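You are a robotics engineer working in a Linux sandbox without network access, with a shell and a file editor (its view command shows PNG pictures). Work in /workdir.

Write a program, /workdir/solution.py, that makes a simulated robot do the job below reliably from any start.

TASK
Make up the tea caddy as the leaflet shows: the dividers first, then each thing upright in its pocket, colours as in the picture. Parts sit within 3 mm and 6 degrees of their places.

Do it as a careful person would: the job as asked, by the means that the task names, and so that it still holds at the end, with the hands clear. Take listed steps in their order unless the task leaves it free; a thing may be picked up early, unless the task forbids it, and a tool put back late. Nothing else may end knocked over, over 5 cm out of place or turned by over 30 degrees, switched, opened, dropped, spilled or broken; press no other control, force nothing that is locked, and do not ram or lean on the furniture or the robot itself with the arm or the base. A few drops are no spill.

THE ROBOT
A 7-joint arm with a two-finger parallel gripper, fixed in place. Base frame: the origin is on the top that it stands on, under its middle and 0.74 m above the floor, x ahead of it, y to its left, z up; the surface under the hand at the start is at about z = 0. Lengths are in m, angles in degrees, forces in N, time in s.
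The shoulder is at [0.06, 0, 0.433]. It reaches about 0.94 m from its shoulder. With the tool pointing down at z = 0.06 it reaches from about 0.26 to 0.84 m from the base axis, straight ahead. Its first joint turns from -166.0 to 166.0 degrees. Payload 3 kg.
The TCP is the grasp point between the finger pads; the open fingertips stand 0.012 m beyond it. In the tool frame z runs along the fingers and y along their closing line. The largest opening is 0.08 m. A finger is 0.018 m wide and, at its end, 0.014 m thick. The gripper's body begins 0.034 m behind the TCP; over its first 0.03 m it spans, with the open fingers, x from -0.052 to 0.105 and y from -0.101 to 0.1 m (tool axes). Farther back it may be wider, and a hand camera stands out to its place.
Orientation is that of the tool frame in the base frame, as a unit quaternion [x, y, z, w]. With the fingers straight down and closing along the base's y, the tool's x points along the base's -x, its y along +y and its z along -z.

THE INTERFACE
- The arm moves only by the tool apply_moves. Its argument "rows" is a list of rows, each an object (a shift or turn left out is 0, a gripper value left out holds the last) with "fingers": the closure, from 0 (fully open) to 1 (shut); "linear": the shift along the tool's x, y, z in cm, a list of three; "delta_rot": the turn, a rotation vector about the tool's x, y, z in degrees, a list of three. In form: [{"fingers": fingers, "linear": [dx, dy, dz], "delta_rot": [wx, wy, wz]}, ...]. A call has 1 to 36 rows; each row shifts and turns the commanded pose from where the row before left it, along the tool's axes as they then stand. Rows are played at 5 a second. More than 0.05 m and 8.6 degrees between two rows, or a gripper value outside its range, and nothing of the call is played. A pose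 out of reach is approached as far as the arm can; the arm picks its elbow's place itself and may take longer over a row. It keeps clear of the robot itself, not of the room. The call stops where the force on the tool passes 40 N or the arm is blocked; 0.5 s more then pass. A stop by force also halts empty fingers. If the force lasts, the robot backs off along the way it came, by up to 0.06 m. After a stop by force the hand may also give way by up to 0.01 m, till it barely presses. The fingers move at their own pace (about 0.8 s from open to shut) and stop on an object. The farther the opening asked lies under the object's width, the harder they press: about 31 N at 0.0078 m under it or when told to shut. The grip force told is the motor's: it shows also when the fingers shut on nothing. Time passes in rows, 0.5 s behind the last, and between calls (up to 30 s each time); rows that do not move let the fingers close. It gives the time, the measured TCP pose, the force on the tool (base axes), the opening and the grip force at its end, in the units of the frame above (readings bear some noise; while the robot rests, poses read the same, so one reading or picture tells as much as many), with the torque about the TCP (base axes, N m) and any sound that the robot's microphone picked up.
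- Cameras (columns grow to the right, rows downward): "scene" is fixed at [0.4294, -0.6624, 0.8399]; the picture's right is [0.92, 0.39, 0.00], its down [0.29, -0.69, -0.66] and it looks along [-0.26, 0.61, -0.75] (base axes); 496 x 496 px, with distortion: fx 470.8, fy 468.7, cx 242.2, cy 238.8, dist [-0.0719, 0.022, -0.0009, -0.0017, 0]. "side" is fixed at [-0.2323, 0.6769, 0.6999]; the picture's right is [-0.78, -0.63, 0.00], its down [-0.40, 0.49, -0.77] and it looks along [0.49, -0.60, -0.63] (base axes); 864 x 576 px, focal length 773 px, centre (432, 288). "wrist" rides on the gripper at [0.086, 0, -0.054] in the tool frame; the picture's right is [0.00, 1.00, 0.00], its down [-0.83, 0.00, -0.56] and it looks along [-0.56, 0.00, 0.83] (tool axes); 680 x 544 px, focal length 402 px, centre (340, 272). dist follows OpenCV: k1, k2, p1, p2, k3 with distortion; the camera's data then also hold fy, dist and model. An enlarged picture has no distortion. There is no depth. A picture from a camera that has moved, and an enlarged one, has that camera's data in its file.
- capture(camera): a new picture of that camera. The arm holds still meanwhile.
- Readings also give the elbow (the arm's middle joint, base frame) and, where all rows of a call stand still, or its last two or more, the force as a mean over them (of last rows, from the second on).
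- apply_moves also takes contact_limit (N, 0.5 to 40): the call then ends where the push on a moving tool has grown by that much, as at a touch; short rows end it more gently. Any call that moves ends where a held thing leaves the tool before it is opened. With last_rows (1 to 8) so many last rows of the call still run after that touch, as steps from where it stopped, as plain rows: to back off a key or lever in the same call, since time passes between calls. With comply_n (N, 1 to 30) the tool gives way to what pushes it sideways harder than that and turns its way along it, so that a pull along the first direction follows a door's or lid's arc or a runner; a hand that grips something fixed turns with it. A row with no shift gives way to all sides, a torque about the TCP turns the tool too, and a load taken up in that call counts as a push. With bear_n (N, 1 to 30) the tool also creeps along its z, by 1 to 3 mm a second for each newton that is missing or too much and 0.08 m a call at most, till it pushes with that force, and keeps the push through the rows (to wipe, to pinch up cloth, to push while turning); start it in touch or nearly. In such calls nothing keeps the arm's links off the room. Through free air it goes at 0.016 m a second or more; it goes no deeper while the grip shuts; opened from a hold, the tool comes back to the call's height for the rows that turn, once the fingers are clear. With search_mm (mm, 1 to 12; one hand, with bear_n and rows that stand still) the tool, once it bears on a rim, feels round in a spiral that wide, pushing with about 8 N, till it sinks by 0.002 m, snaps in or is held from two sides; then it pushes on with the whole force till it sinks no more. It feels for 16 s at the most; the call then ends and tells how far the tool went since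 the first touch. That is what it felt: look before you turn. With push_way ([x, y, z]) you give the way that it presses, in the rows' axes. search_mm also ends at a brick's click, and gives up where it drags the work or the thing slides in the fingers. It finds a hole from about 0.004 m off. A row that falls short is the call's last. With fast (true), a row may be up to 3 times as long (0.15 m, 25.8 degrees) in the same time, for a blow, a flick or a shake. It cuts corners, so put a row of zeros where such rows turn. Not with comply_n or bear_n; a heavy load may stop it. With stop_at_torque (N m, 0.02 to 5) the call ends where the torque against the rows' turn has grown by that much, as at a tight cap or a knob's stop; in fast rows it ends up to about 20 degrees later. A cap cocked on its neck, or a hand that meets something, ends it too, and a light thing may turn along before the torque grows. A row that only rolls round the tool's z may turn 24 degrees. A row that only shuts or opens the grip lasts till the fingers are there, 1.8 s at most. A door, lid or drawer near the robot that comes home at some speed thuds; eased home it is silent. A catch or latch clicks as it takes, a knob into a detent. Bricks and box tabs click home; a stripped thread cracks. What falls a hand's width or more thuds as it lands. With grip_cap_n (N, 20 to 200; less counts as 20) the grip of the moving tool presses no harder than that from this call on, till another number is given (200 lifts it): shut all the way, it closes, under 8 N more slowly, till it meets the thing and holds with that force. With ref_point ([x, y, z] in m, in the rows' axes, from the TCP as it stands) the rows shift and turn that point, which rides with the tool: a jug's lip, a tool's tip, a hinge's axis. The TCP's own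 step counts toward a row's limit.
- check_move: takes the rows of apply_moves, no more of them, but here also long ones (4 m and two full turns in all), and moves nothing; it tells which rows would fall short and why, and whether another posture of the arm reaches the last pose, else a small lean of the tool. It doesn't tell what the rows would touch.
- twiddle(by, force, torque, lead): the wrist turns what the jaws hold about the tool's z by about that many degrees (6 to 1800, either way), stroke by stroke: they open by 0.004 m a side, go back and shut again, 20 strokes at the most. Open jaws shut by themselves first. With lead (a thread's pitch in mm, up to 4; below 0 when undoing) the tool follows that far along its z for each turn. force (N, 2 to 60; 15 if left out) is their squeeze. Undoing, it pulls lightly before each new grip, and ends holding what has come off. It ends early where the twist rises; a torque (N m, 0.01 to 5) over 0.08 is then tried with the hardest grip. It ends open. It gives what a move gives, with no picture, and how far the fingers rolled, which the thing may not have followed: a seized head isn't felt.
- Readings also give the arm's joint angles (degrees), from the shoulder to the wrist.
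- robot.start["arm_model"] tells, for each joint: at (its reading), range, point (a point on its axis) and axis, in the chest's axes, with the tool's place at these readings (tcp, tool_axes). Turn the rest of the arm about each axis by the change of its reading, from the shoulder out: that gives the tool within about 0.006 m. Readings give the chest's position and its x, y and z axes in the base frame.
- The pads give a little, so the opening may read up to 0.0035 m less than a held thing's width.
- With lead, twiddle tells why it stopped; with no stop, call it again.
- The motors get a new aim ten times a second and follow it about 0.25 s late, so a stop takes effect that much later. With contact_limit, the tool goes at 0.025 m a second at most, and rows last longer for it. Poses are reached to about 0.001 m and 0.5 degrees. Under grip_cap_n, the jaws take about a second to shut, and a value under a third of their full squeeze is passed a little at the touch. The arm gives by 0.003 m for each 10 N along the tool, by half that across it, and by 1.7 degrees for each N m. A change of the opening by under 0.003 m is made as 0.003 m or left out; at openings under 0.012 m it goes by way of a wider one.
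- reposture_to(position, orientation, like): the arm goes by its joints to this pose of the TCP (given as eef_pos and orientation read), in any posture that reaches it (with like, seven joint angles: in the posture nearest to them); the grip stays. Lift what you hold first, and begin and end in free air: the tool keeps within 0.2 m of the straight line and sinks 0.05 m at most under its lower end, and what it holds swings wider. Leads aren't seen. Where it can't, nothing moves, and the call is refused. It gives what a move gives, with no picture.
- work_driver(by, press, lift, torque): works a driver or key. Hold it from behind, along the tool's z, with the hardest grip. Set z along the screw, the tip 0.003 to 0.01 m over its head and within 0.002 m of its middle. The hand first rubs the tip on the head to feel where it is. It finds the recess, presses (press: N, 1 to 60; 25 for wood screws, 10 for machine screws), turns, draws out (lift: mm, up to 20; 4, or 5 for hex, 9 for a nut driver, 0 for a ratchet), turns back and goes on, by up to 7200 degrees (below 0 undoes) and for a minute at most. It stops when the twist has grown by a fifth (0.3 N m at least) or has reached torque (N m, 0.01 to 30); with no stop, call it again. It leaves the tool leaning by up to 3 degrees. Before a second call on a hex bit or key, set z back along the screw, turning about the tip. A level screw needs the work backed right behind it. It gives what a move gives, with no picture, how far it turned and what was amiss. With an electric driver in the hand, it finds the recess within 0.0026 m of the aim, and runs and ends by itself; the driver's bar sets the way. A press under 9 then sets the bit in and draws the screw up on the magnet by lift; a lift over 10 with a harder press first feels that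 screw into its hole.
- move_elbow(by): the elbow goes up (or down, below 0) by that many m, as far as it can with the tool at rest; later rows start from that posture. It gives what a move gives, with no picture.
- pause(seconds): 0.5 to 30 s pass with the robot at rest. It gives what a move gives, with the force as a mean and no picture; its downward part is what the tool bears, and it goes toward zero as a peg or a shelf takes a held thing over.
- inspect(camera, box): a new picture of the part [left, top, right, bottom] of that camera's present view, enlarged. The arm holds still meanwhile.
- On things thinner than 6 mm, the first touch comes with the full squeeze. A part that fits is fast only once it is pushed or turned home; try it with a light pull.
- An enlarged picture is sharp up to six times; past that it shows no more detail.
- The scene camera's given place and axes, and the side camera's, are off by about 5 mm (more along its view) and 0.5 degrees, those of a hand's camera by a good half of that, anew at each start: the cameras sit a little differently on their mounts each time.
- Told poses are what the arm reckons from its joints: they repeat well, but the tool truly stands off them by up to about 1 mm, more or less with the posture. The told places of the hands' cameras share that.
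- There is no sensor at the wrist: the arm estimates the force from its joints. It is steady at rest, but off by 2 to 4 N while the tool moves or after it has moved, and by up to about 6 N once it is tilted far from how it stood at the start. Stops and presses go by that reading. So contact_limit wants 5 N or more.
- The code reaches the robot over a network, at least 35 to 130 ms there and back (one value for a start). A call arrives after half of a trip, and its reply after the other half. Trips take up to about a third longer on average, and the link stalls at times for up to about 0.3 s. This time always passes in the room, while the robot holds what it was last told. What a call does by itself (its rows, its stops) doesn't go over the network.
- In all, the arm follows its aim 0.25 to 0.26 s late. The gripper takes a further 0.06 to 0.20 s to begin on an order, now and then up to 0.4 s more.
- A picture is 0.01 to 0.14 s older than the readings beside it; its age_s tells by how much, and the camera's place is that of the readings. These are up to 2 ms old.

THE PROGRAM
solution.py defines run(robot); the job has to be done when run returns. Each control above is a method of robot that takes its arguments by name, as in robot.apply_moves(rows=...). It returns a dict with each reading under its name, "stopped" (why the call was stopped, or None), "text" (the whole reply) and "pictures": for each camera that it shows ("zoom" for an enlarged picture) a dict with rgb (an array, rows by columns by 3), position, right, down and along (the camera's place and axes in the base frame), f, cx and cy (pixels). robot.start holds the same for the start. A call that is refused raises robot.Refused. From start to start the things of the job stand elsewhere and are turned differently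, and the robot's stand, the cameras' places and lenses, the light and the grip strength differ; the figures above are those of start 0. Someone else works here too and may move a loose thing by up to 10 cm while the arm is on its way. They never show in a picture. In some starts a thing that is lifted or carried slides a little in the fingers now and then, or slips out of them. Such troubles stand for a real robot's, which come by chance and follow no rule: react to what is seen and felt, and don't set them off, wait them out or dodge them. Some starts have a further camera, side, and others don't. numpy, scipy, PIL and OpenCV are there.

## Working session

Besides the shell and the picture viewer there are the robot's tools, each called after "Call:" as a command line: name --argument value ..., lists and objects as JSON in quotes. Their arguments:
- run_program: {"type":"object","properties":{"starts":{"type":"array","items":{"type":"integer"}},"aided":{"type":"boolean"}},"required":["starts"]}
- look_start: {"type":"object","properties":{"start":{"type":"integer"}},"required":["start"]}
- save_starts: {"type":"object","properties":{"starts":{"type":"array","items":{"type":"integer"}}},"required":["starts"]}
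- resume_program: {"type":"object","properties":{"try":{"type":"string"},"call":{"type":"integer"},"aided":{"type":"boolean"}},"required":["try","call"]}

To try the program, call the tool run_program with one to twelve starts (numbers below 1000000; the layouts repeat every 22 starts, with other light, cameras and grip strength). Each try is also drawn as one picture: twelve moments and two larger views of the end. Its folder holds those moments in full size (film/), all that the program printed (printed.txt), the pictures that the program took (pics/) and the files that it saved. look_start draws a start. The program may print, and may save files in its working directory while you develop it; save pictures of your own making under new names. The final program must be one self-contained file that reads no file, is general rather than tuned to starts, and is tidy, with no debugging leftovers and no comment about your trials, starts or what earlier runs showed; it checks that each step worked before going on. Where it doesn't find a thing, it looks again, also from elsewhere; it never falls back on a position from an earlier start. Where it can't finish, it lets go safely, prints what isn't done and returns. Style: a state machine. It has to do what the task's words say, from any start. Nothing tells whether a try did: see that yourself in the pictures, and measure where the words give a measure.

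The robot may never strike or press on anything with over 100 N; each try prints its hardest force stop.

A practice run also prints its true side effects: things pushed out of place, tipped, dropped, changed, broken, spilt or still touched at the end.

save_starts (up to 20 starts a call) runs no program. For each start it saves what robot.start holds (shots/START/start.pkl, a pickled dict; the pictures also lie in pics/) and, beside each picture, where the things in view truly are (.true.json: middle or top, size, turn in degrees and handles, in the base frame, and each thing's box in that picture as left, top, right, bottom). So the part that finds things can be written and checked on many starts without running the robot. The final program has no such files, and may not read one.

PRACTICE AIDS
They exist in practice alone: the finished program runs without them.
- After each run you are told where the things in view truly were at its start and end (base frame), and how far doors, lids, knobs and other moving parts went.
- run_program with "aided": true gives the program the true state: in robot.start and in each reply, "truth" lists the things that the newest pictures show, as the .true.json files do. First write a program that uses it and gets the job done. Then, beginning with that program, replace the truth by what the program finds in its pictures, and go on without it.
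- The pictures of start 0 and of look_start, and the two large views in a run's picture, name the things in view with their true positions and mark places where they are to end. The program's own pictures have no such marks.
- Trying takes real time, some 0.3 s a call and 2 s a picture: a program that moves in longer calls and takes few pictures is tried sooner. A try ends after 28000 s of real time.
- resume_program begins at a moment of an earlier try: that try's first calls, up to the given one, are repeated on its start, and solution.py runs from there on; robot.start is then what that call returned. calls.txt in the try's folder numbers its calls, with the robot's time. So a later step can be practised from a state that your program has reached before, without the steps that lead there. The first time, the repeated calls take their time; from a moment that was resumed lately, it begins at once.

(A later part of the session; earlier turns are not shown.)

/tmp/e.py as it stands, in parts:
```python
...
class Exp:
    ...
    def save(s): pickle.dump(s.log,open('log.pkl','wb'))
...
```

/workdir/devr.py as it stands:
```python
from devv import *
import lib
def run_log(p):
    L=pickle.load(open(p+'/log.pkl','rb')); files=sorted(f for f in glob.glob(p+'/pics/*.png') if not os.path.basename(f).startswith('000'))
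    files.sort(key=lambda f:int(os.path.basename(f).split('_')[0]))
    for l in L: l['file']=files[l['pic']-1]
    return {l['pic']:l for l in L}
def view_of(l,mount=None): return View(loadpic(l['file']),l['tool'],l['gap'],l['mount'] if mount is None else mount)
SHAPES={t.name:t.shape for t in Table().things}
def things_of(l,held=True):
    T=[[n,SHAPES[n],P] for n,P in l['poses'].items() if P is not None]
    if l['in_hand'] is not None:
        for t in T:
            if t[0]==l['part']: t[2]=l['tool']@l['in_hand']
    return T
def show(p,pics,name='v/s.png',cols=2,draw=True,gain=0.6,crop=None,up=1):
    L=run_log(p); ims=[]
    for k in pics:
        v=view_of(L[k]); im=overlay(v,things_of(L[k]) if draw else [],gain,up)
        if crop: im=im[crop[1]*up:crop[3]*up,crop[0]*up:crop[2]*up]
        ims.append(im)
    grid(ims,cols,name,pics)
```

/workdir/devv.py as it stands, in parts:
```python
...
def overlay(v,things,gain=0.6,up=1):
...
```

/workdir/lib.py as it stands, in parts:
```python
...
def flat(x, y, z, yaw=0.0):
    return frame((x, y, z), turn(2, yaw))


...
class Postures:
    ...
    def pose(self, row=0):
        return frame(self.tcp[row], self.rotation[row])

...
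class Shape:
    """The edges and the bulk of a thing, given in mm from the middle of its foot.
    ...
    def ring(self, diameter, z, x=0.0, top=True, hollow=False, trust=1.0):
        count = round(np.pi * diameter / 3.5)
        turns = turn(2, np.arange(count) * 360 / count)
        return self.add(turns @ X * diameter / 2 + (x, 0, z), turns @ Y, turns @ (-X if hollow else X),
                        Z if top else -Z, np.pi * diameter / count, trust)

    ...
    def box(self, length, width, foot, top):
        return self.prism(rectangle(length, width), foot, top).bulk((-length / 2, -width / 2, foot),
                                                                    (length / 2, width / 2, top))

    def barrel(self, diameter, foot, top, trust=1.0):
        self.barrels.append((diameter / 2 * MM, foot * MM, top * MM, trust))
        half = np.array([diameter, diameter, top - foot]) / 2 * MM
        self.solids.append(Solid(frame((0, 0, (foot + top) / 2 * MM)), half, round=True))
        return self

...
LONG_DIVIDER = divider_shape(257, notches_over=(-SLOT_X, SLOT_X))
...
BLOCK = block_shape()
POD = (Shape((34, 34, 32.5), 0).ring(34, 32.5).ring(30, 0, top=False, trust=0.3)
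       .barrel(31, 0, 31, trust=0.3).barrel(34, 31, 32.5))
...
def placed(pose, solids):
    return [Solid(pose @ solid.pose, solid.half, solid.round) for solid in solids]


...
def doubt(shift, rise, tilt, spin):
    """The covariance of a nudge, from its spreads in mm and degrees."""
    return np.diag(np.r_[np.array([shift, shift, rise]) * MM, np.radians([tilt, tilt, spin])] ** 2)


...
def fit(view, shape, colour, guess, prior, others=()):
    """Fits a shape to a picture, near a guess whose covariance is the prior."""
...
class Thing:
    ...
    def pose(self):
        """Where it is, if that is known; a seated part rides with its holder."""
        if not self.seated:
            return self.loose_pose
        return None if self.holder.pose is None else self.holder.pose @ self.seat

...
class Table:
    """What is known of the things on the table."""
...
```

View /workdir/runs/018_start8/film.png

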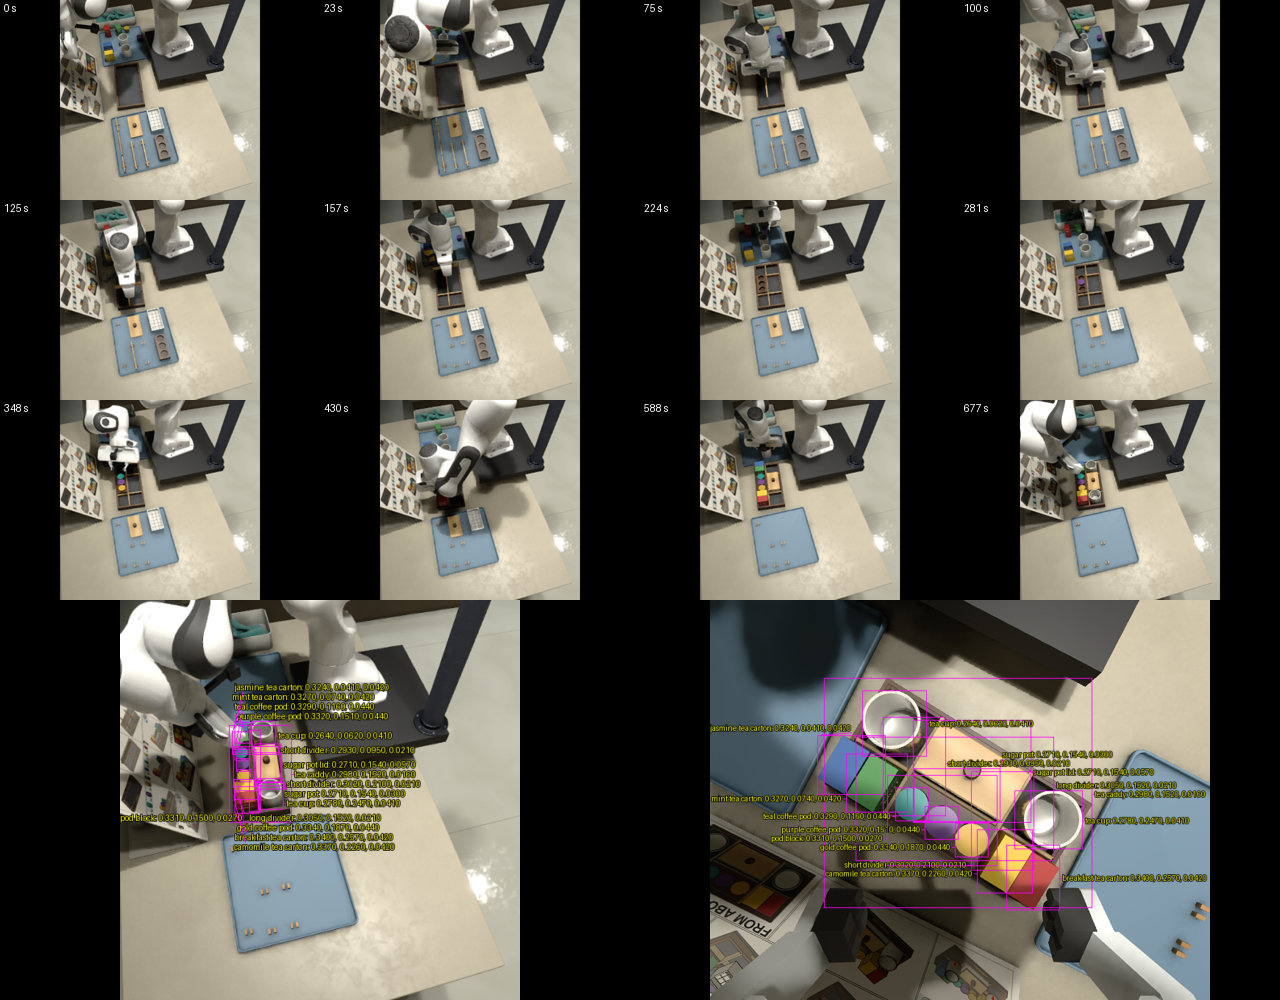

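```bash
cd /workdir; ls runs/018_start8; grep -v '^\.\.\.' runs/018_start8/printed.txt | sed -n '176,$p' | grep -v "caddy sup\|APPROACH\|GRASP\|RELEASE\|stopped in row" | cut -c1-125; grep -m1 "commanded pose" runs/018_start8/printed.txt
```

```text
calls.txt
film
film.png
log.pkl
pics
printed.txt
solution.py
   p82 gold pod sup [0.87 0.96] len 80 moved [ 0.24  1.41 -0.85  0.  ] err [ 0.25  0.74 -0.23] yaw 0.00 tilt 0.03/0
   p82 pod block sup [0.7 0.7] len 431 moved [0.27 0.92 0.03 0.02] err [0.74 0.84 0.39] yaw -0.09 tilt 0.02/0
   seat [-0.48 -0.05 -0.88 -0.   -0.06 -0.  ]
CHOOSE gold pod #233 t=302 cpu=45 
   plan teal pod grip [ 0.  0. 33.] yaw 270 lean 45 cost 620 
   p83 teal pod sup [0.89 0.9 ] len 81 moved [-0.56  1.16 -0.26  0.  ] err [ 1.01  1.03 -1.72] yaw 0.00 tilt 0.01/0
   p84 teal pod sup [0.87 0.86] len 92 moved [-0.42  0.   -0.14  0.  ] err [ 0.6   1.03 -1.86] yaw 0.00 tilt 0.01/0
   p86 held sup [0.82 0.84] gap 31.9 d [-0.09 -0.4  -0.38  0.    0.07 -0.03] err [ 0.46  0.96 -1.61] yaw 0.00 tilt 0.01/0
   p87 held sup [0.84 0.82] gap 31.9 d [-0.08 -0.4  -0.39  0.01  0.07 -0.02] err [-0.1   1.06 -2.12] yaw 0.00 tilt 0.04/0
CARRY teal pod #247 t=321 cpu=46 
ALIGN teal pod #252 t=332 cpu=47 
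   p88 held sup [0.78 0.73] gap 31.9 d [-0.07 -0.37 -0.38  0.    0.07 -0.03] err [ 0.6   1.59 -1.67] yaw 0.00 tilt 0.14/0
   p88 pod block sup [0.7  0.71] len 285 moved [-0.23  0.07  0.39 -0.03] err [0.64 1.3  1.27] yaw -0.09 tilt 0.00/0
   p89 held sup [0.75 0.75] gap 31.9 d [-0.06 -0.37 -0.38 -0.    0.07 -0.03] err [-0.02  1.32 -1.57] yaw 0.00 tilt 0.12/0
   p89 pod block sup [0.55 0.56] len 237 moved [ 0.11 -0.58 -0.29  0.05] err [0.73 1.24 0.61] yaw -0.09 tilt 0.01/0
INSERT teal pod #256 t=336 cpu=48 
   inserted [-0.06 -0.4  -1.77 -0.08 -0.04 -0.02] F [1.1, -1.3, 1.0]
   p92 teal pod sup [0.69 0.86] len 84 moved [-0.42 -0.5  -2.87 -0.  ] err [-0.21  1.29 -2.  ] yaw 0.00 tilt 0.14/0
   p92 pod block sup [0.71 0.66] len 320 moved [-0.32 -0.08  0.46 -0.02] err [0.41 1.15 1.07] yaw -0.11 tilt 0.00/0
teal pod: not in its place
CHOOSE teal pod #265 t=345 cpu=48 
   plan teal pod grip [ 0.   0.  37.5] yaw 285 lean 12 cost 218 
   p93 teal pod sup [0.97 0.97] len 80 moved [ 0.14 -0.97  0.2   0.  ] err [-0.07  0.35 -1.8 ] yaw 0.00 tilt 0.01/0
   p94 teal pod sup [0.95 0.96] len 82 moved [-0.12 -0.07  0.19  0.  ] err [-0.19  0.29 -1.61] yaw 0.00 tilt 0.00/0
   p96 held sup [0.53 0.53] gap 30.8 d [ 0.1  -0.44 -0.88  0.1  -0.08  0.12] err [ 0.44  0.24 -1.46] yaw 0.00 tilt 0.02/0
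   p97 held sup [0.67 0.66] gap 30.8 d [ 0.11 -0.43 -0.85  0.08 -0.08  0.12] err [ 0.19  0.01 -1.85] yaw 0.00 tilt 0.06/0
CARRY teal pod #278 t=359 cpu=50 
ALIGN teal pod #280 t=361 cpu=51 
   p98 held sup [0.7 0.7] gap 30.8 d [ 0.11 -0.43 -0.85  0.08 -0.08  0.12] err [-0.03 -0.38 -1.56] yaw 0.00 tilt 0.05/0
   p98 pod block sup [0.69 0.7 ] len 366 moved [ 0.25  0.52 -0.26  0.02] err [0.74 0.39 0.41] yaw -0.04 tilt 0.02/0
   p99 held sup [0.63 0.62] gap 30.8 d [ 0.1  -0.44 -0.87  0.09 -0.08  0.12] err [ 0.48 -0.39 -1.94] yaw 0.00 tilt 0.05/0
   p99 pod block sup [0.57 0.57] len 325 moved [-0.11  0.06 -0.38  0.04] err [0.36 0.44 0.21] yaw -0.07 tilt 0.01/0
INSERT teal pod #284 t=365 cpu=51 
   inserted [ 0.22  0.41 -1.84  0.05 -0.03 -0.04] F [1.9, 0.4, 0.7]
   p102 teal pod sup [0.87 0.97] len 80 moved [ 0.32  1.55 -0.9  -0.  ] err [ 0.22  0.58 -0.43] yaw 0.00 tilt 0.19/0
   p102 pod block sup [0.72 0.72] len 344 moved [-0.04  0.54 -0.1   0.03] err [0.32 0.98 0.1 ] yaw -0.05 tilt 0.00/0
   seat [-1.04  0.28 -0.78 -0.19 -0.02  0.  ]
CHOOSE teal pod #292 t=373 cpu=52 
   plan red carton grip [ 0.  0. 58.] yaw 180 lean -0 cost 70 
   p103 red carton sup [0.92 0.91] len 303 moved [-0.12 -0.03 -0.07  0.26] err [ 0.92  0.25 -1.42] yaw 0.18 tilt 0.12/0
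   p104 red carton sup [0.89 0.89] len 303 moved [-0.25 -0.12  0.26  0.09] err [ 0.65  0.13 -1.15] yaw 0.27 tilt 0.15/0
   p106 held sup [0.49 0.49] gap 47.0 d [-0.87 -0.64  0.1   0.28  0.13  0.09] err [ 1.16  0.73 -1.34] yaw 0.37 tilt 0.37/0
   p107 held sup [0.94 0.96] gap 47.0 d [-0.88 -0.62  0.13  0.27  0.16  0.04] err [ 1.1   0.52 -1.64] yaw 0.43 tilt 0.38/0
CARRY red carton #305 t=388 cpu=52 
ALIGN red carton #308 t=394 cpu=52 
   p108 held sup [0.93 0.93] gap 47.0 d [-0.83 -0.68  0.15  0.29  0.17  0.03] err [ 0.69  0.46 -1.12] yaw 0.03 tilt 0.28/0
   p109 held sup [0.95 0.95] gap 47.0 d [-0.82 -0.69  0.13  0.3   0.16  0.02] err [ 0.67  0.33 -1.15] yaw -0.01 tilt 0.17/0
INSERT red carton #312 t=398 cpu=53 
   inserted [-0.15 -0.25 -0.48  0.11  0.01  0.03] F [0.9, 0.4, 1.9]
   p112 red carton sup [0.76 0.77] len 303 moved [-0.18 -0.52 -0.02  0.01] err [ 0.86  0.14 -1.05] yaw -0.02 tilt 0.89/0
   seat [0.67 0.11 0.18 0.07 0.88 0.08]
CHOOSE red carton #320 t=406 cpu=53 
   plan yellow carton grip [ 0.  0. 58.] yaw 360 lean -0 cost 236 
   p113 yellow carton sup [0.76 0.76] len 303 moved [-0.77 -0.14  0.36 -0.1 ] err [ 0.17  0.08 -0.85] yaw -0.04 tilt 0.09/0
   p114 yellow carton sup [0.89 0.89] len 303 moved [-0.03 -0.1  -0.11  0.05] err [ 0.11 -0.01 -0.96] yaw 0.01 tilt 0.11/0
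   p116 held sup [0.95 0.95] gap 47.3 d [-0.76 -0.6   0.97  0.19  0.05 -0.01] err [-0.01 -0.69 -1.05] yaw 0.06 tilt 0.17/0
   p117 held sup [0.96 0.97] gap 47.3 d [-0.81 -0.6   1.02  0.19  0.05 -0.04] err [-0.15  0.12 -1.07] yaw 0.10 tilt 0.15/0
CARRY yellow carton #332 t=421 cpu=54 
ALIGN yellow carton #335 t=426 cpu=54 
   p118 held sup [0.94 0.95] gap 47.3 d [-0.79 -0.58  1.05  0.19  0.06 -0.01] err [ 1.2   1.3  -1.13] yaw -0.22 tilt 0.13/0
   p119 held sup [0.59 0.59] gap 47.3 d [-0.77 -0.58  1.02  0.17  0.06  0.02] err [ 0.62  0.95 -1.83] yaw -0.26 tilt 0.16/0
INSERT yellow carton #339 t=430 cpu=55 
   inserted [ 0.62  0.21 -0.66 -0.07 -0.01 -0.3 ] F [1.3, -0.4, 2.1]
   p122 yellow carton sup [0.8 0.8] len 219 moved [-0.08  0.04  0.07 -0.16] err [ 1.35  0.22 -0.82] yaw -0.18 tilt 0.71/0
   seat [ 0.3  -0.33  0.24  0.22  0.65 -0.1 ]
CHOOSE yellow carton #347 t=438 cpu=55 
   plan blue carton grip [ 0.  0. 58.] yaw 360 lean -0 cost 252 
   p123 blue carton sup [0.76 0.77] len 303 moved [-0.77 -0.45 -0.18 -0.19] err [ 0.19  0.13 -1.19] yaw -0.00 tilt 0.10/0
   p124 blue carton sup [0.69 0.69] len 303 moved [ 0.05  0.3  -0.04  0.04] err [ 0.24  0.43 -1.23] yaw 0.03 tilt 0.09/0
   p126 held sup [0.85 0.85] gap 47.0 d [-0.74 -0.53  0.42  0.11  0.09  0.23] err [-0.02 -0.45 -1.12] yaw 0.06 tilt 0.23/0
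   p127 held sup [0.89 0.89] gap 47.0 d [-0.82 -0.52  0.42  0.11  0.08  0.21] err [-0.35  0.17 -1.22] yaw 0.05 tilt 0.25/0
CARRY blue carton #359 t=453 cpu=56 
ALIGN blue carton #363 t=460 cpu=56 
   p128 held sup [0.89 0.9 ] gap 47.0 d [-0.77 -0.49  0.46  0.11  0.09  0.14] err [ 0.48 -0.73 -1.56] yaw 0.18 tilt 0.23/0
   p129 held sup [0.95 0.95] gap 47.0 d [-0.81 -0.54  0.48  0.13  0.07  0.17] err [ 0.13 -0.42 -1.05] yaw 0.10 tilt 0.31/0
INSERT blue carton #367 t=464 cpu=56 
   inserted [-0.4  -0.78 -0.24 -0.22  0.16  0.13] F [-0.2, 1.2, 0.6]
   p132 blue carton sup [0.86 0.86] len 303 moved [-0.33 -0.33  0.02  0.2 ] err [ 0.39  0.57 -1.02] yaw 0.09 tilt 0.82/0
   seat [ 0.25 -0.6   0.22 -0.16 -0.77  0.11]
CHOOSE blue carton #375 t=472 cpu=57 
   plan green carton grip [ 0.  0. 58.] yaw 360 lean 12 cost 261 
   p133 green carton sup [0.93 0.93] len 279 moved [-0.51  0.62  0.11  0.09] err [ 0.54  0.86 -1.46] yaw -0.17 tilt 0.08/0
   p134 green carton sup [0.91 0.9 ] len 303 moved [-0.19 -0.04  0.47 -0.08] err [ 0.37  0.82 -0.99] yaw -0.25 tilt 0.12/0
   p136 held sup [0.95 0.95] gap 47.3 d [-0.23 -0.52  1.16  0.12  0.13 -0.03] err [-0.04  1.3  -1.19] yaw -0.11 tilt 0.14/0
   p137 held sup [0.92 0.92] gap 47.3 d [-0.33 -0.49  1.19  0.11  0.12 -0.04] err [-0.18  0.81 -1.8 ] yaw -0.09 tilt 0.19/0
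CARRY green carton #387 t=486 cpu=57 
ALIGN green carton #389 t=490 cpu=57 
   p138 held sup [0.91 0.91] gap 47.3 d [-0.25 -0.55  1.19  0.16  0.12 -0.04] err [-0.11  0.04 -2.12] yaw -0.31 tilt 0.29/0
   p139 held sup [0.65 0.66] gap 47.3 d [-0.29 -0.49  1.18  0.06  0.09 -0.04] err [-0.42 -0.04 -1.21] yaw -0.34 tilt 0.28/0
INSERT green carton #393 t=494 cpu=58 
   inserted [ 0.37  0.66 -0.41  0.08 -0.2  -0.18] F [1.0, 0.5, 0.9]
   p142 green carton sup [0.85 0.82] len 223 moved [ 0.23  0.3   0.18 -0.1 ] err [ 0.01 -0.04 -0.79] yaw -0.30 tilt 0.74/0
   seat [-0.18 -0.11  0.17 -0.01 -0.69 -0.18]
CHOOSE green carton #401 t=503 cpu=58 
   plan sugar pot grip [ 0.  0. 43.] yaw 270 lean -0 cost 175 
   p143 sugar pot sup [0.67 0.67] len 821 moved [-0.59 -0.72 -0.4   0.01] err [ 0.11 -0.04 -1.09] yaw 0.10 tilt 0.23/0
   p144 sugar pot sup [0.65 0.64] len 667 moved [-0.13  0.68 -0.37 -0.02] err [-0.02  0.62 -1.46] yaw 0.09 tilt 0.21/0
   p146 held sup [0.67 0.66] gap 74.2 d [-0.26 -0.24 -0.68 -0.14 -0.17  0.16] err [-0.18  0.47 -1.31] yaw 0.06 tilt 0.32/0
   p147 held sup [0.59 0.57] gap 74.2 d [-0.39 -0.15 -0.6  -0.22 -0.23  0.13] err [-0.5   0.67 -1.39] yaw 0.14 tilt 0.40/0
CARRY sugar pot #414 t=524 cpu=59 
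ALIGN sugar pot #417 t=529 cpu=59 
   p148 held sup [0.57 0.58] gap 74.2 d [-0.24 -0.2  -0.59 -0.15 -0.2   0.2 ] err [-0.5   0.44 -1.23] yaw -0.33 tilt 0.19/0
   p149 held sup [0.41 0.46] gap 74.2 d [-0.01 -0.28 -0.61 -0.17 -0.14  0.14] err [-0.27  0.57 -1.25] yaw -0.16 tilt 0.03/0
INSERT sugar pot #421 t=533 cpu=60 
   inserted [ 0.62  0.18 -0.6  -0.04  0.13 -0.1 ] F [1.2, 0.7, 0.9]
   p152 sugar pot sup [0.6  0.59] len 689 moved [ 0.9   0.01 -0.27 -0.03] err [ 1.1   0.6  -0.88] yaw -0.20 tilt 0.34/0
   seat [-0.11  1.26  0.25  0.32 -0.1  -0.03]
CHOOSE sugar pot #429 t=542 cpu=61 
   plan lid grip [ 0.  0. 27.] yaw 240 lean -0 cost 99 
   p153 lid sup [0.83 0.84] len 404 moved [-0.   -0.68 -0.36  0.19] err [ 0.65  0.41 -0.74] yaw 0.11 tilt 0.05/0
   p154 lid sup [0.82 0.83] len 369 moved [ 0.02 -0.07  0.51  0.03] err [ 0.69  0.35 -0.23] yaw 0.14 tilt 0.12/0
   p156 held sup [0.85 0.86] gap 16.8 d [ 0.49 -0.53  0.06 -0.09 -0.11  0.13] err [ 0.97  0.53 -0.41] yaw 0.06 tilt 0.29/0
   p157 held sup [0.81 0.81] gap 16.8 d [ 0.38 -0.56  0.09 -0.1  -0.12  0.12] err [ 1.22  0.87 -0.03] yaw 0.02 tilt 0.31/0
CARRY lid #442 t=557 cpu=61 
ALIGN lid #445 t=563 cpu=62 
   p158 held sup [0.8 0.8] gap 16.8 d [ 0.45 -0.53  0.07 -0.18 -0.13  0.07] err [ 1.02  0.75 -0.35] yaw 0.04 tilt 0.53/1
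   p158 sugar pot sup [0.51 0.51] len 369 moved [-0.45 -0.11 -0.32  0.02] err [ 0.95  0.87 -1.07] yaw -0.14 tilt 0.00/0
   p159 held sup [0.88 0.89] gap 16.8 d [ 0.49 -0.59  0.05 -0.12 -0.14  0.11] err [0.99 1.   0.07] yaw -0.03 tilt 0.04/0
   p159 sugar pot sup [0.19 0.25] len 229 moved [0. 0. 0. 0.] err [ 0.85  0.79 -1.02] yaw -0.13 tilt 0.13/0
INSERT lid #449 t=567 cpu=63 
   inserted [-0.03  0.38  0.88 -0.14 -0.02  0.05] F [1.3, -0.9, 0.1]
   p162 lid sup [0.71 0.7 ] len 408 moved [-1.28  0.34  0.12 -0.26] err [-0.76  0.99 -0.9 ] yaw -0.39 tilt 1.50/0
   p162 sugar pot sup [0.15 0.14] len 152 moved [0. 0. 0. 0.] err [ 0.85  0.79 -1.02] yaw -0.13 tilt 0.13/0
   seat [-0.24 -1.3   0.11  1.49  0.49 -0.26]
CHOOSE lid #457 t=574 cpu=63 
   plan left cup grip [ 0.  0. 65.] yaw 75 lean 12 cost 218 
   p163 left cup sup [0.72 0.72] len 403 moved [-0.17  0.15  0.2   0.  ] err [ 0.57  0.51 -0.83] yaw 0.00 tilt 0.15/0
   p164 left cup sup [0.64 0.64] len 413 moved [-0.04 -0.17  0.01  0.  ] err [ 0.53  0.34 -0.82] yaw 0.00 tilt 0.14/0
   p166 held sup [0.66 0.67] gap 56.0 d [-0.21 -0.18  0.09 -0.25 -0.23  0.11] err [ 0.69  0.34 -0.61] yaw 0.00 tilt 0.27/0
   p167 held sup [0.58 0.56] gap 56.0 d [-0.11 -0.02  0.2  -0.31 -0.21  0.1 ] err [ 0.37  0.64 -1.05] yaw 0.00 tilt 0.32/0
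CARRY left cup #469 t=591 cpu=67 
ALIGN left cup #472 t=596 cpu=67 
   p168 held sup [0.62 0.62] gap 56.0 d [-0.23 -0.13  0.2  -0.28 -0.24  0.11] err [ 0.38  0.46 -0.69] yaw 0.00 tilt 0.15/0
   p169 held sup [0.6 0.6] gap 56.0 d [-0.12  0.03  0.19 -0.39 -0.2   0.08] err [ 0.85  0.77 -0.82] yaw 0.00 tilt 0.18/0
INSERT left cup #476 t=600 cpu=68 
   inserted [ 0.55  0.13 -0.14 -0.11 -0.05 -0.04] F [1.6, 0.1, 2.6]
   p172 left cup sup [0.69 0.69] len 379 moved [-0.01 -0.09  0.02 -0.  ] err [ 0.18  0.24 -0.57] yaw 0.00 tilt 0.49/0
   seat [-0.12  0.36  0.08 -0.47 -0.19  0.  ]
CHOOSE left cup #484 t=608 cpu=68 
   plan right cup grip [ 0.  0. 60.] yaw 135 lean -0 cost 302 
   p173 right cup sup [0.73 0.74] len 419 moved [-0.44  0.61 -0.54 -0.  ] err [ 0.44  0.92 -0.52] yaw 0.00 tilt 0.08/0
   p174 right cup sup [0.04 0.1 ] len 417 moved [0. 0. 0. 0.] err [46.44 31.92 -0.52] yaw 0.00 tilt 0.08/0
right cup: not where it was
CHOOSE right cup #492 t=626 cpu=74 
FIND  #492 t=626 cpu=74 
CHOOSE  #500 t=636 cpu=75 
   plan right cup grip [ 0.  0. 60.] yaw 120 lean -0 cost 306 
   p177 right cup sup [0.69 0.7 ] len 420 moved [ 0.05  1.11 -0.03  0.  ] err [ 0.7   0.83 -0.58] yaw 0.00 tilt 0.09/0
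   p178 right cup sup [0.62 0.62] len 421 moved [-0.22 -0.12 -0.18 -0.  ] err [ 0.47  0.7  -0.77] yaw 0.00 tilt 0.08/0
   p180 held sup [0.63 0.64] gap 56.0 d [-0.4   0.06 -0.13 -0.37 -0.39  0.07] err [ 0.98  1.24 -0.62] yaw 0.00 tilt 0.37/0
   p181 held sup [0.61 0.61] gap 56.0 d [-0.45  0.05 -0.15 -0.39 -0.45  0.07] err [ 1.08  1.31 -0.85] yaw 0.00 tilt 0.85/1
CARRY right cup #513 t=655 cpu=79 
ALIGN right cup #515 t=658 cpu=79 
   p182 held sup [0.61 0.62] gap 55.4 d [-0.36 -0.08 -0.12 -0.3  -0.44  0.07] err [ 0.44  0.4  -0.33] yaw 0.00 tilt 0.14/0
   p183 held sup [0.5  0.51] gap 55.4 d [-0.42  0.02 -0.12 -0.36 -0.44  0.07] err [ 0.07  0.74 -0.7 ] yaw 0.00 tilt 0.22/0
INSERT right cup #519 t=662 cpu=80 
   inserted [ 0.04  0.42  0.66 -0.04 -0.12 -0.22] F [1.8, 0.7, 1.5]
   p186 right cup sup [0.5  0.49] len 381 moved [-0.22  0.07  0.26 -0.  ] err [-0.02  0.7  -0.53] yaw 0.00 tilt 0.26/0
   seat [-0.46  0.05  0.62 -0.12 -0.27 -0.  ]
CHOOSE right cup #527 t=671 cpu=80 
INSPECT  #527 t=671 cpu=80 
RETIRE  #532 t=677 cpu=80 
The tea caddy is made up.

END calls 532 pics 187 t=677 cpu=80
   #50 apply_moves stopped: stopped in row 8: the force on the tool changed by as much as was asked; the commanded pose now lies on the row's line, as far along as the tool got z=0.0425 F=[0.8, -1.9, -0.1] gap=0.0039
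```

```bash
cd /workdir; python3 - <<'EOF'
from devr import *
L=run_log('runs/018_start8')
l=L[12]; v=view_of(l); g=L[11]['in_hand']
a=overlay(v,[['long divider',LONG_DIVIDER,l['tool']@g]],0.7,2)
b=overlay(v,[['long divider',LONG_DIVIDER,l['tool']@l['in_hand']]],0.7,2)
c=overlay(v,[],0.7,2)
import cv2
im=np.hstack([x[:,2*230:2*450] for x in (c,a,b)])
from PIL import Image
Image.fromarray(np.asarray(im).astype(np.uint8)).save('v/s.png')
EOF
```

```text
(no output)
```

View /workdir/v/s.png

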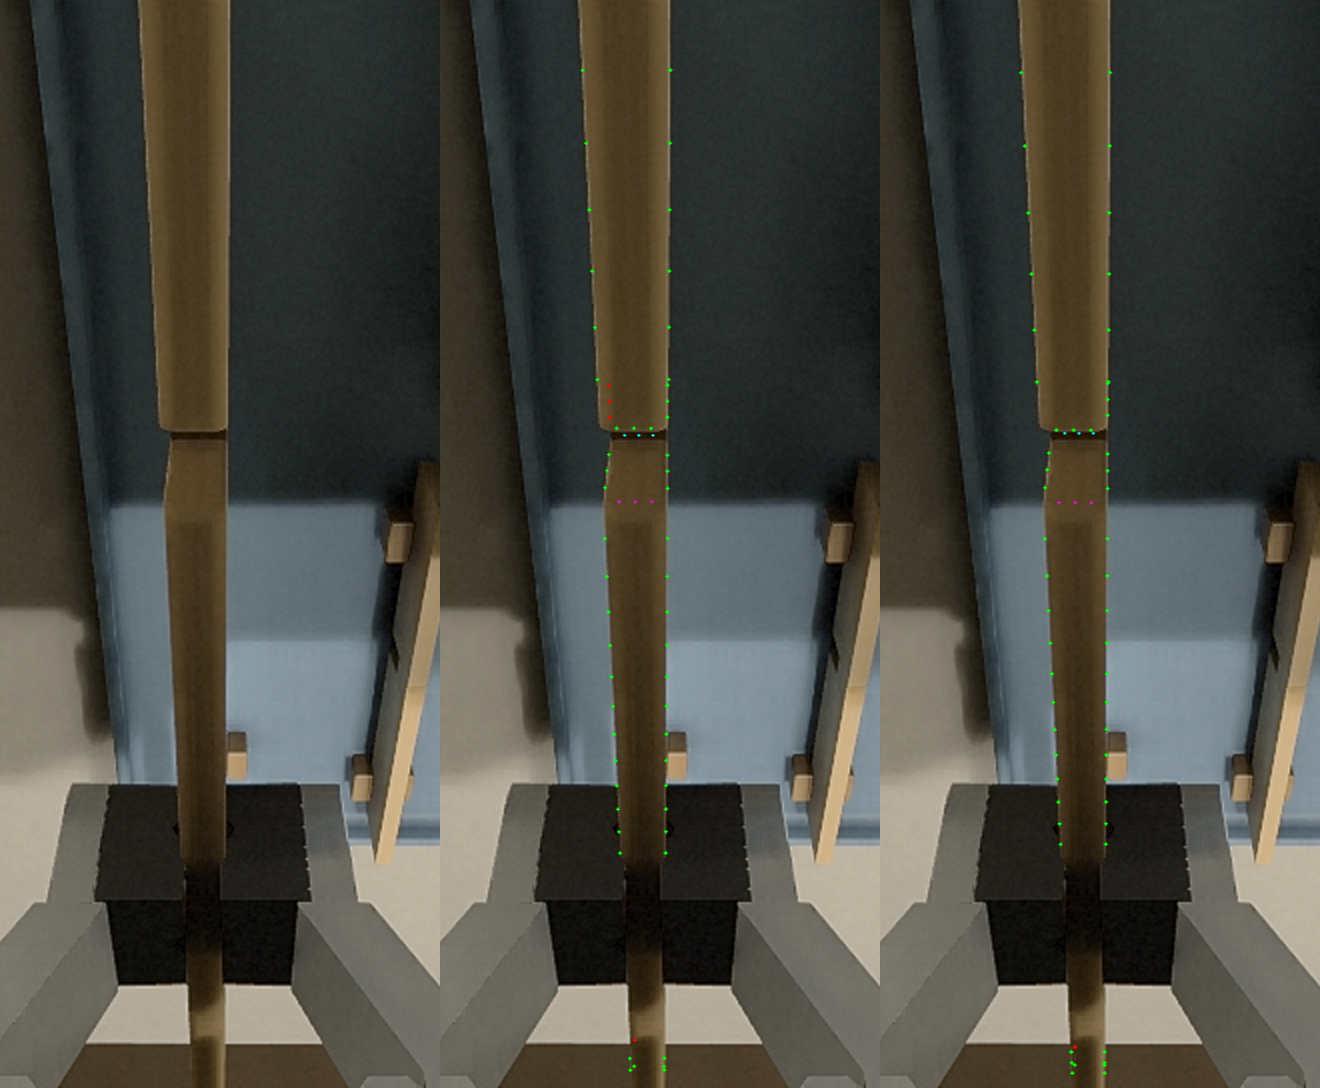

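```bash
cd /workdir; cat > tpod.py <<'EOF'
from devr import *
L=run_log('runs/018_start8')
T=Table(); col={t.name:t.colour for t in T.things}
TN={'purple pod':'purple coffee pod','gold pod':'gold coffee pod','teal pod':'teal coffee pod','pod block':'pod block'}
cases=[(53,'purple pod'),(54,'purple pod'),(62,'purple pod'),(63,'purple pod'),(64,'purple pod'),(72,'purple pod'),(73,'gold pod'),(74,'gold pod'),(82,'gold pod'),(83,'teal pod'),(84,'teal pod'),(92,'teal pod'),(93,'teal pod'),(94,'teal pod')]
def test(shape,cases,half):
    out=[]
    for k,n in cases:
        l=L[k]; v=view_of(l); t=[t for t in l['truth'] if t['name']==TN[n]][0]
        foot=round(t['centre'][2]*1000-half)/1000
        P=flat(t['centre'][0]+.0003,t['centre'][1]+.0006,foot-.0009,t['yaw'])
        others=[s for m,sh,Q in things_of(l) if m!=n for s in placed(Q,sh.solids)]
        f=fit(v,shape,col[n],P,doubt(1.5,3,0.1,0.5),others)
        out.append((f.support,(f.pose[2,3]-P[2,3])*1000))
    o=np.array(out); return 'sup %.3f z %.2f +- %.2f'%(o[:,0].mean(),o[:,1].mean(),o[:,1].std()),o[:,1].round(1)
np.set_printoptions(linewidth=200,suppress=True)
print('old',*test(POD,cases,16))
for d in (33.6,34,34.4):
  for top,th in ((32,0.6),(32,1.2),(32,2)):
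    s=Shape((34,34,top),0).ring(d,top).ring(d,top-th,top=False).ring(30,0,top=False,trust=.3).barrel(31,0,top-th,trust=.3).barrel(d,top-th,top)
    print(d,top,th,*test(s,cases,16))
cases=[(k,'pod block') for k in (43,44,52,58,59,62,63,68,69,72,78,79,82,88,89,92,98,99,102)]
print('old',*test(BLOCK,cases,17))
for hole,pitch,w,l,b in ((32,35.5,48,109,.2),(32.4,35.5,47.6,109,.2),(32.8,35.5,48,109,.2),(32,36,47.6,109,.2),(32,35,47.6,109,.2),(32.4,35.5,48,109.6,.2),(31.6,35.5,47.6,109,.2)):
    s=Shape((109,48,34),180,bevel=b).box(l,w,0,34)
    for x in (-pitch,0,pitch): s.ring(hole,34,x,hollow=True)
    print(hole,pitch,w,l,*test(s,cases,17))
EOF
python3 - < tpod.py
```

```text
old sup 0.913 z -1.17 +- 0.38 [-1.3 -0.5 -1.4 -1.1 -0.9 -1.1 -1.2 -1.  -0.9 -2.  -1.3 -1.7 -1.1 -0.8]
33.6 32 0.6 sup 0.891 z 0.59 +- 0.31 [1.  1.4 0.9 0.5 0.2 0.4 0.5 0.2 0.6 0.4 0.5 0.7 0.6 0.4]
33.6 32 1.2 sup 0.864 z 0.38 +- 0.41 [ 0.9  1.4  0.8  0.1 -0.2  0.   0.1  0.2  0.2  0.4  0.4  0.7  0.2 -0. ]
33.6 32 2 sup 0.816 z 0.10 +- 0.61 [ 0.9  1.3  0.8 -0.4 -0.8 -0.5 -0.3  0.2 -0.2  0.3  0.4  0.6 -0.3 -0.6]
34 32 0.6 sup 0.897 z -0.94 +- 0.37 [-1.1  0.1 -0.9 -1.  -0.8 -1.1 -1.2 -0.8 -0.9 -1.7 -0.9 -1.2 -1.  -0.6]
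34 32 1.2 sup 0.869 z -1.16 +- 0.41 [-1.1  0.  -1.  -1.4 -1.1 -1.5 -1.5 -1.2 -1.2 -1.8 -1.  -1.2 -1.4 -0.9]
34 32 2 sup 0.816 z -1.37 +- 0.53 [-1.2 -0.  -1.1 -1.9 -1.5 -2.  -1.8 -0.8 -1.7 -1.8 -1.  -1.3 -1.8 -1.2]
34.4 32 0.6 sup 0.898 z -2.49 +- 0.64 [-3.1 -1.3 -2.8 -2.6 -1.8 -2.7 -2.9 -1.9 -2.5 -3.8 -2.3 -3.  -2.6 -1.6]
34.4 32 1.2 sup 0.872 z -2.72 +- 0.61 [-3.2 -1.4 -2.9 -3.  -2.2 -3.1 -3.2 -2.2 -2.8 -3.9 -2.4 -3.  -2.9 -2. ]
34.4 32 2 sup 0.816 z -2.86 +- 0.71 [-3.2 -1.4 -2.9 -3.4 -2.5 -3.5 -3.4 -1.8 -3.2 -3.9 -2.4 -3.1 -3.3 -1.9]
old sup 0.718 z 1.62 +- 1.05 [0.5 0.4 0.9 3.3 1.3 2.5 1.  1.4 0.9 1.2 1.8 1.2 1.4 2.4 1.3 2.1 1.2 5.  1. ]
32 35.5 48 109 sup 0.720 z 1.02 +- 0.96 [ 0.2  0.3  0.6  2.1  2.3  1.9  0.4  0.3  0.4  0.8  0.7  0.8  0.8  1.4  0.5  1.3  0.6  4.  -0.1]
32.4 35.5 47.6 109 sup 0.713 z 1.59 +- 1.12 [0.4 0.4 0.7 3.5 1.2 2.6 0.7 1.2 0.8 1.  1.8 1.  1.2 2.6 1.3 2.2 1.3 5.  1.2]
32.8 35.5 48 109 sup 0.684 z 1.00 +- 1.05 [0.1 0.3 0.3 2.1 2.8 2.  0.2 0.1 0.3 0.3 0.6 0.6 0.6 1.6 0.8 1.4 0.6 4.  0.2]
32 36 47.6 109 sup 0.683 z 1.82 +- 1.31 [0.4 0.4 1.7 3.8 3.5 4.1 0.6 1.2 0.7 1.  2.  1.  1.2 1.9 1.9 2.1 1.2 5.  1. ]
32 35 47.6 109 sup 0.706 z 1.83 +- 0.97 [0.7 0.5 1.9 2.6 1.  2.9 1.5 1.7 1.2 1.6 1.6 1.4 1.6 2.9 1.5 2.2 1.6 5.  1.2]
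32.4 35.5 48 109.6 sup 0.722 z 0.59 +- 0.97 [-0.5 -0.1 -0.   1.6  0.2  1.4 -0.   0.2  0.2  0.2  0.4  0.4  0.4  1.4  0.4  0.9  0.2  4.  -0.1]
31.6 35.5 47.6 109 sup 0.702 z 1.81 +- 1.01 [0.5 0.4 2.  3.1 1.8 2.9 1.4 1.7 1.  1.4 1.8 1.3 1.5 2.2 2.  2.1 1.2 5.  1. ]
```

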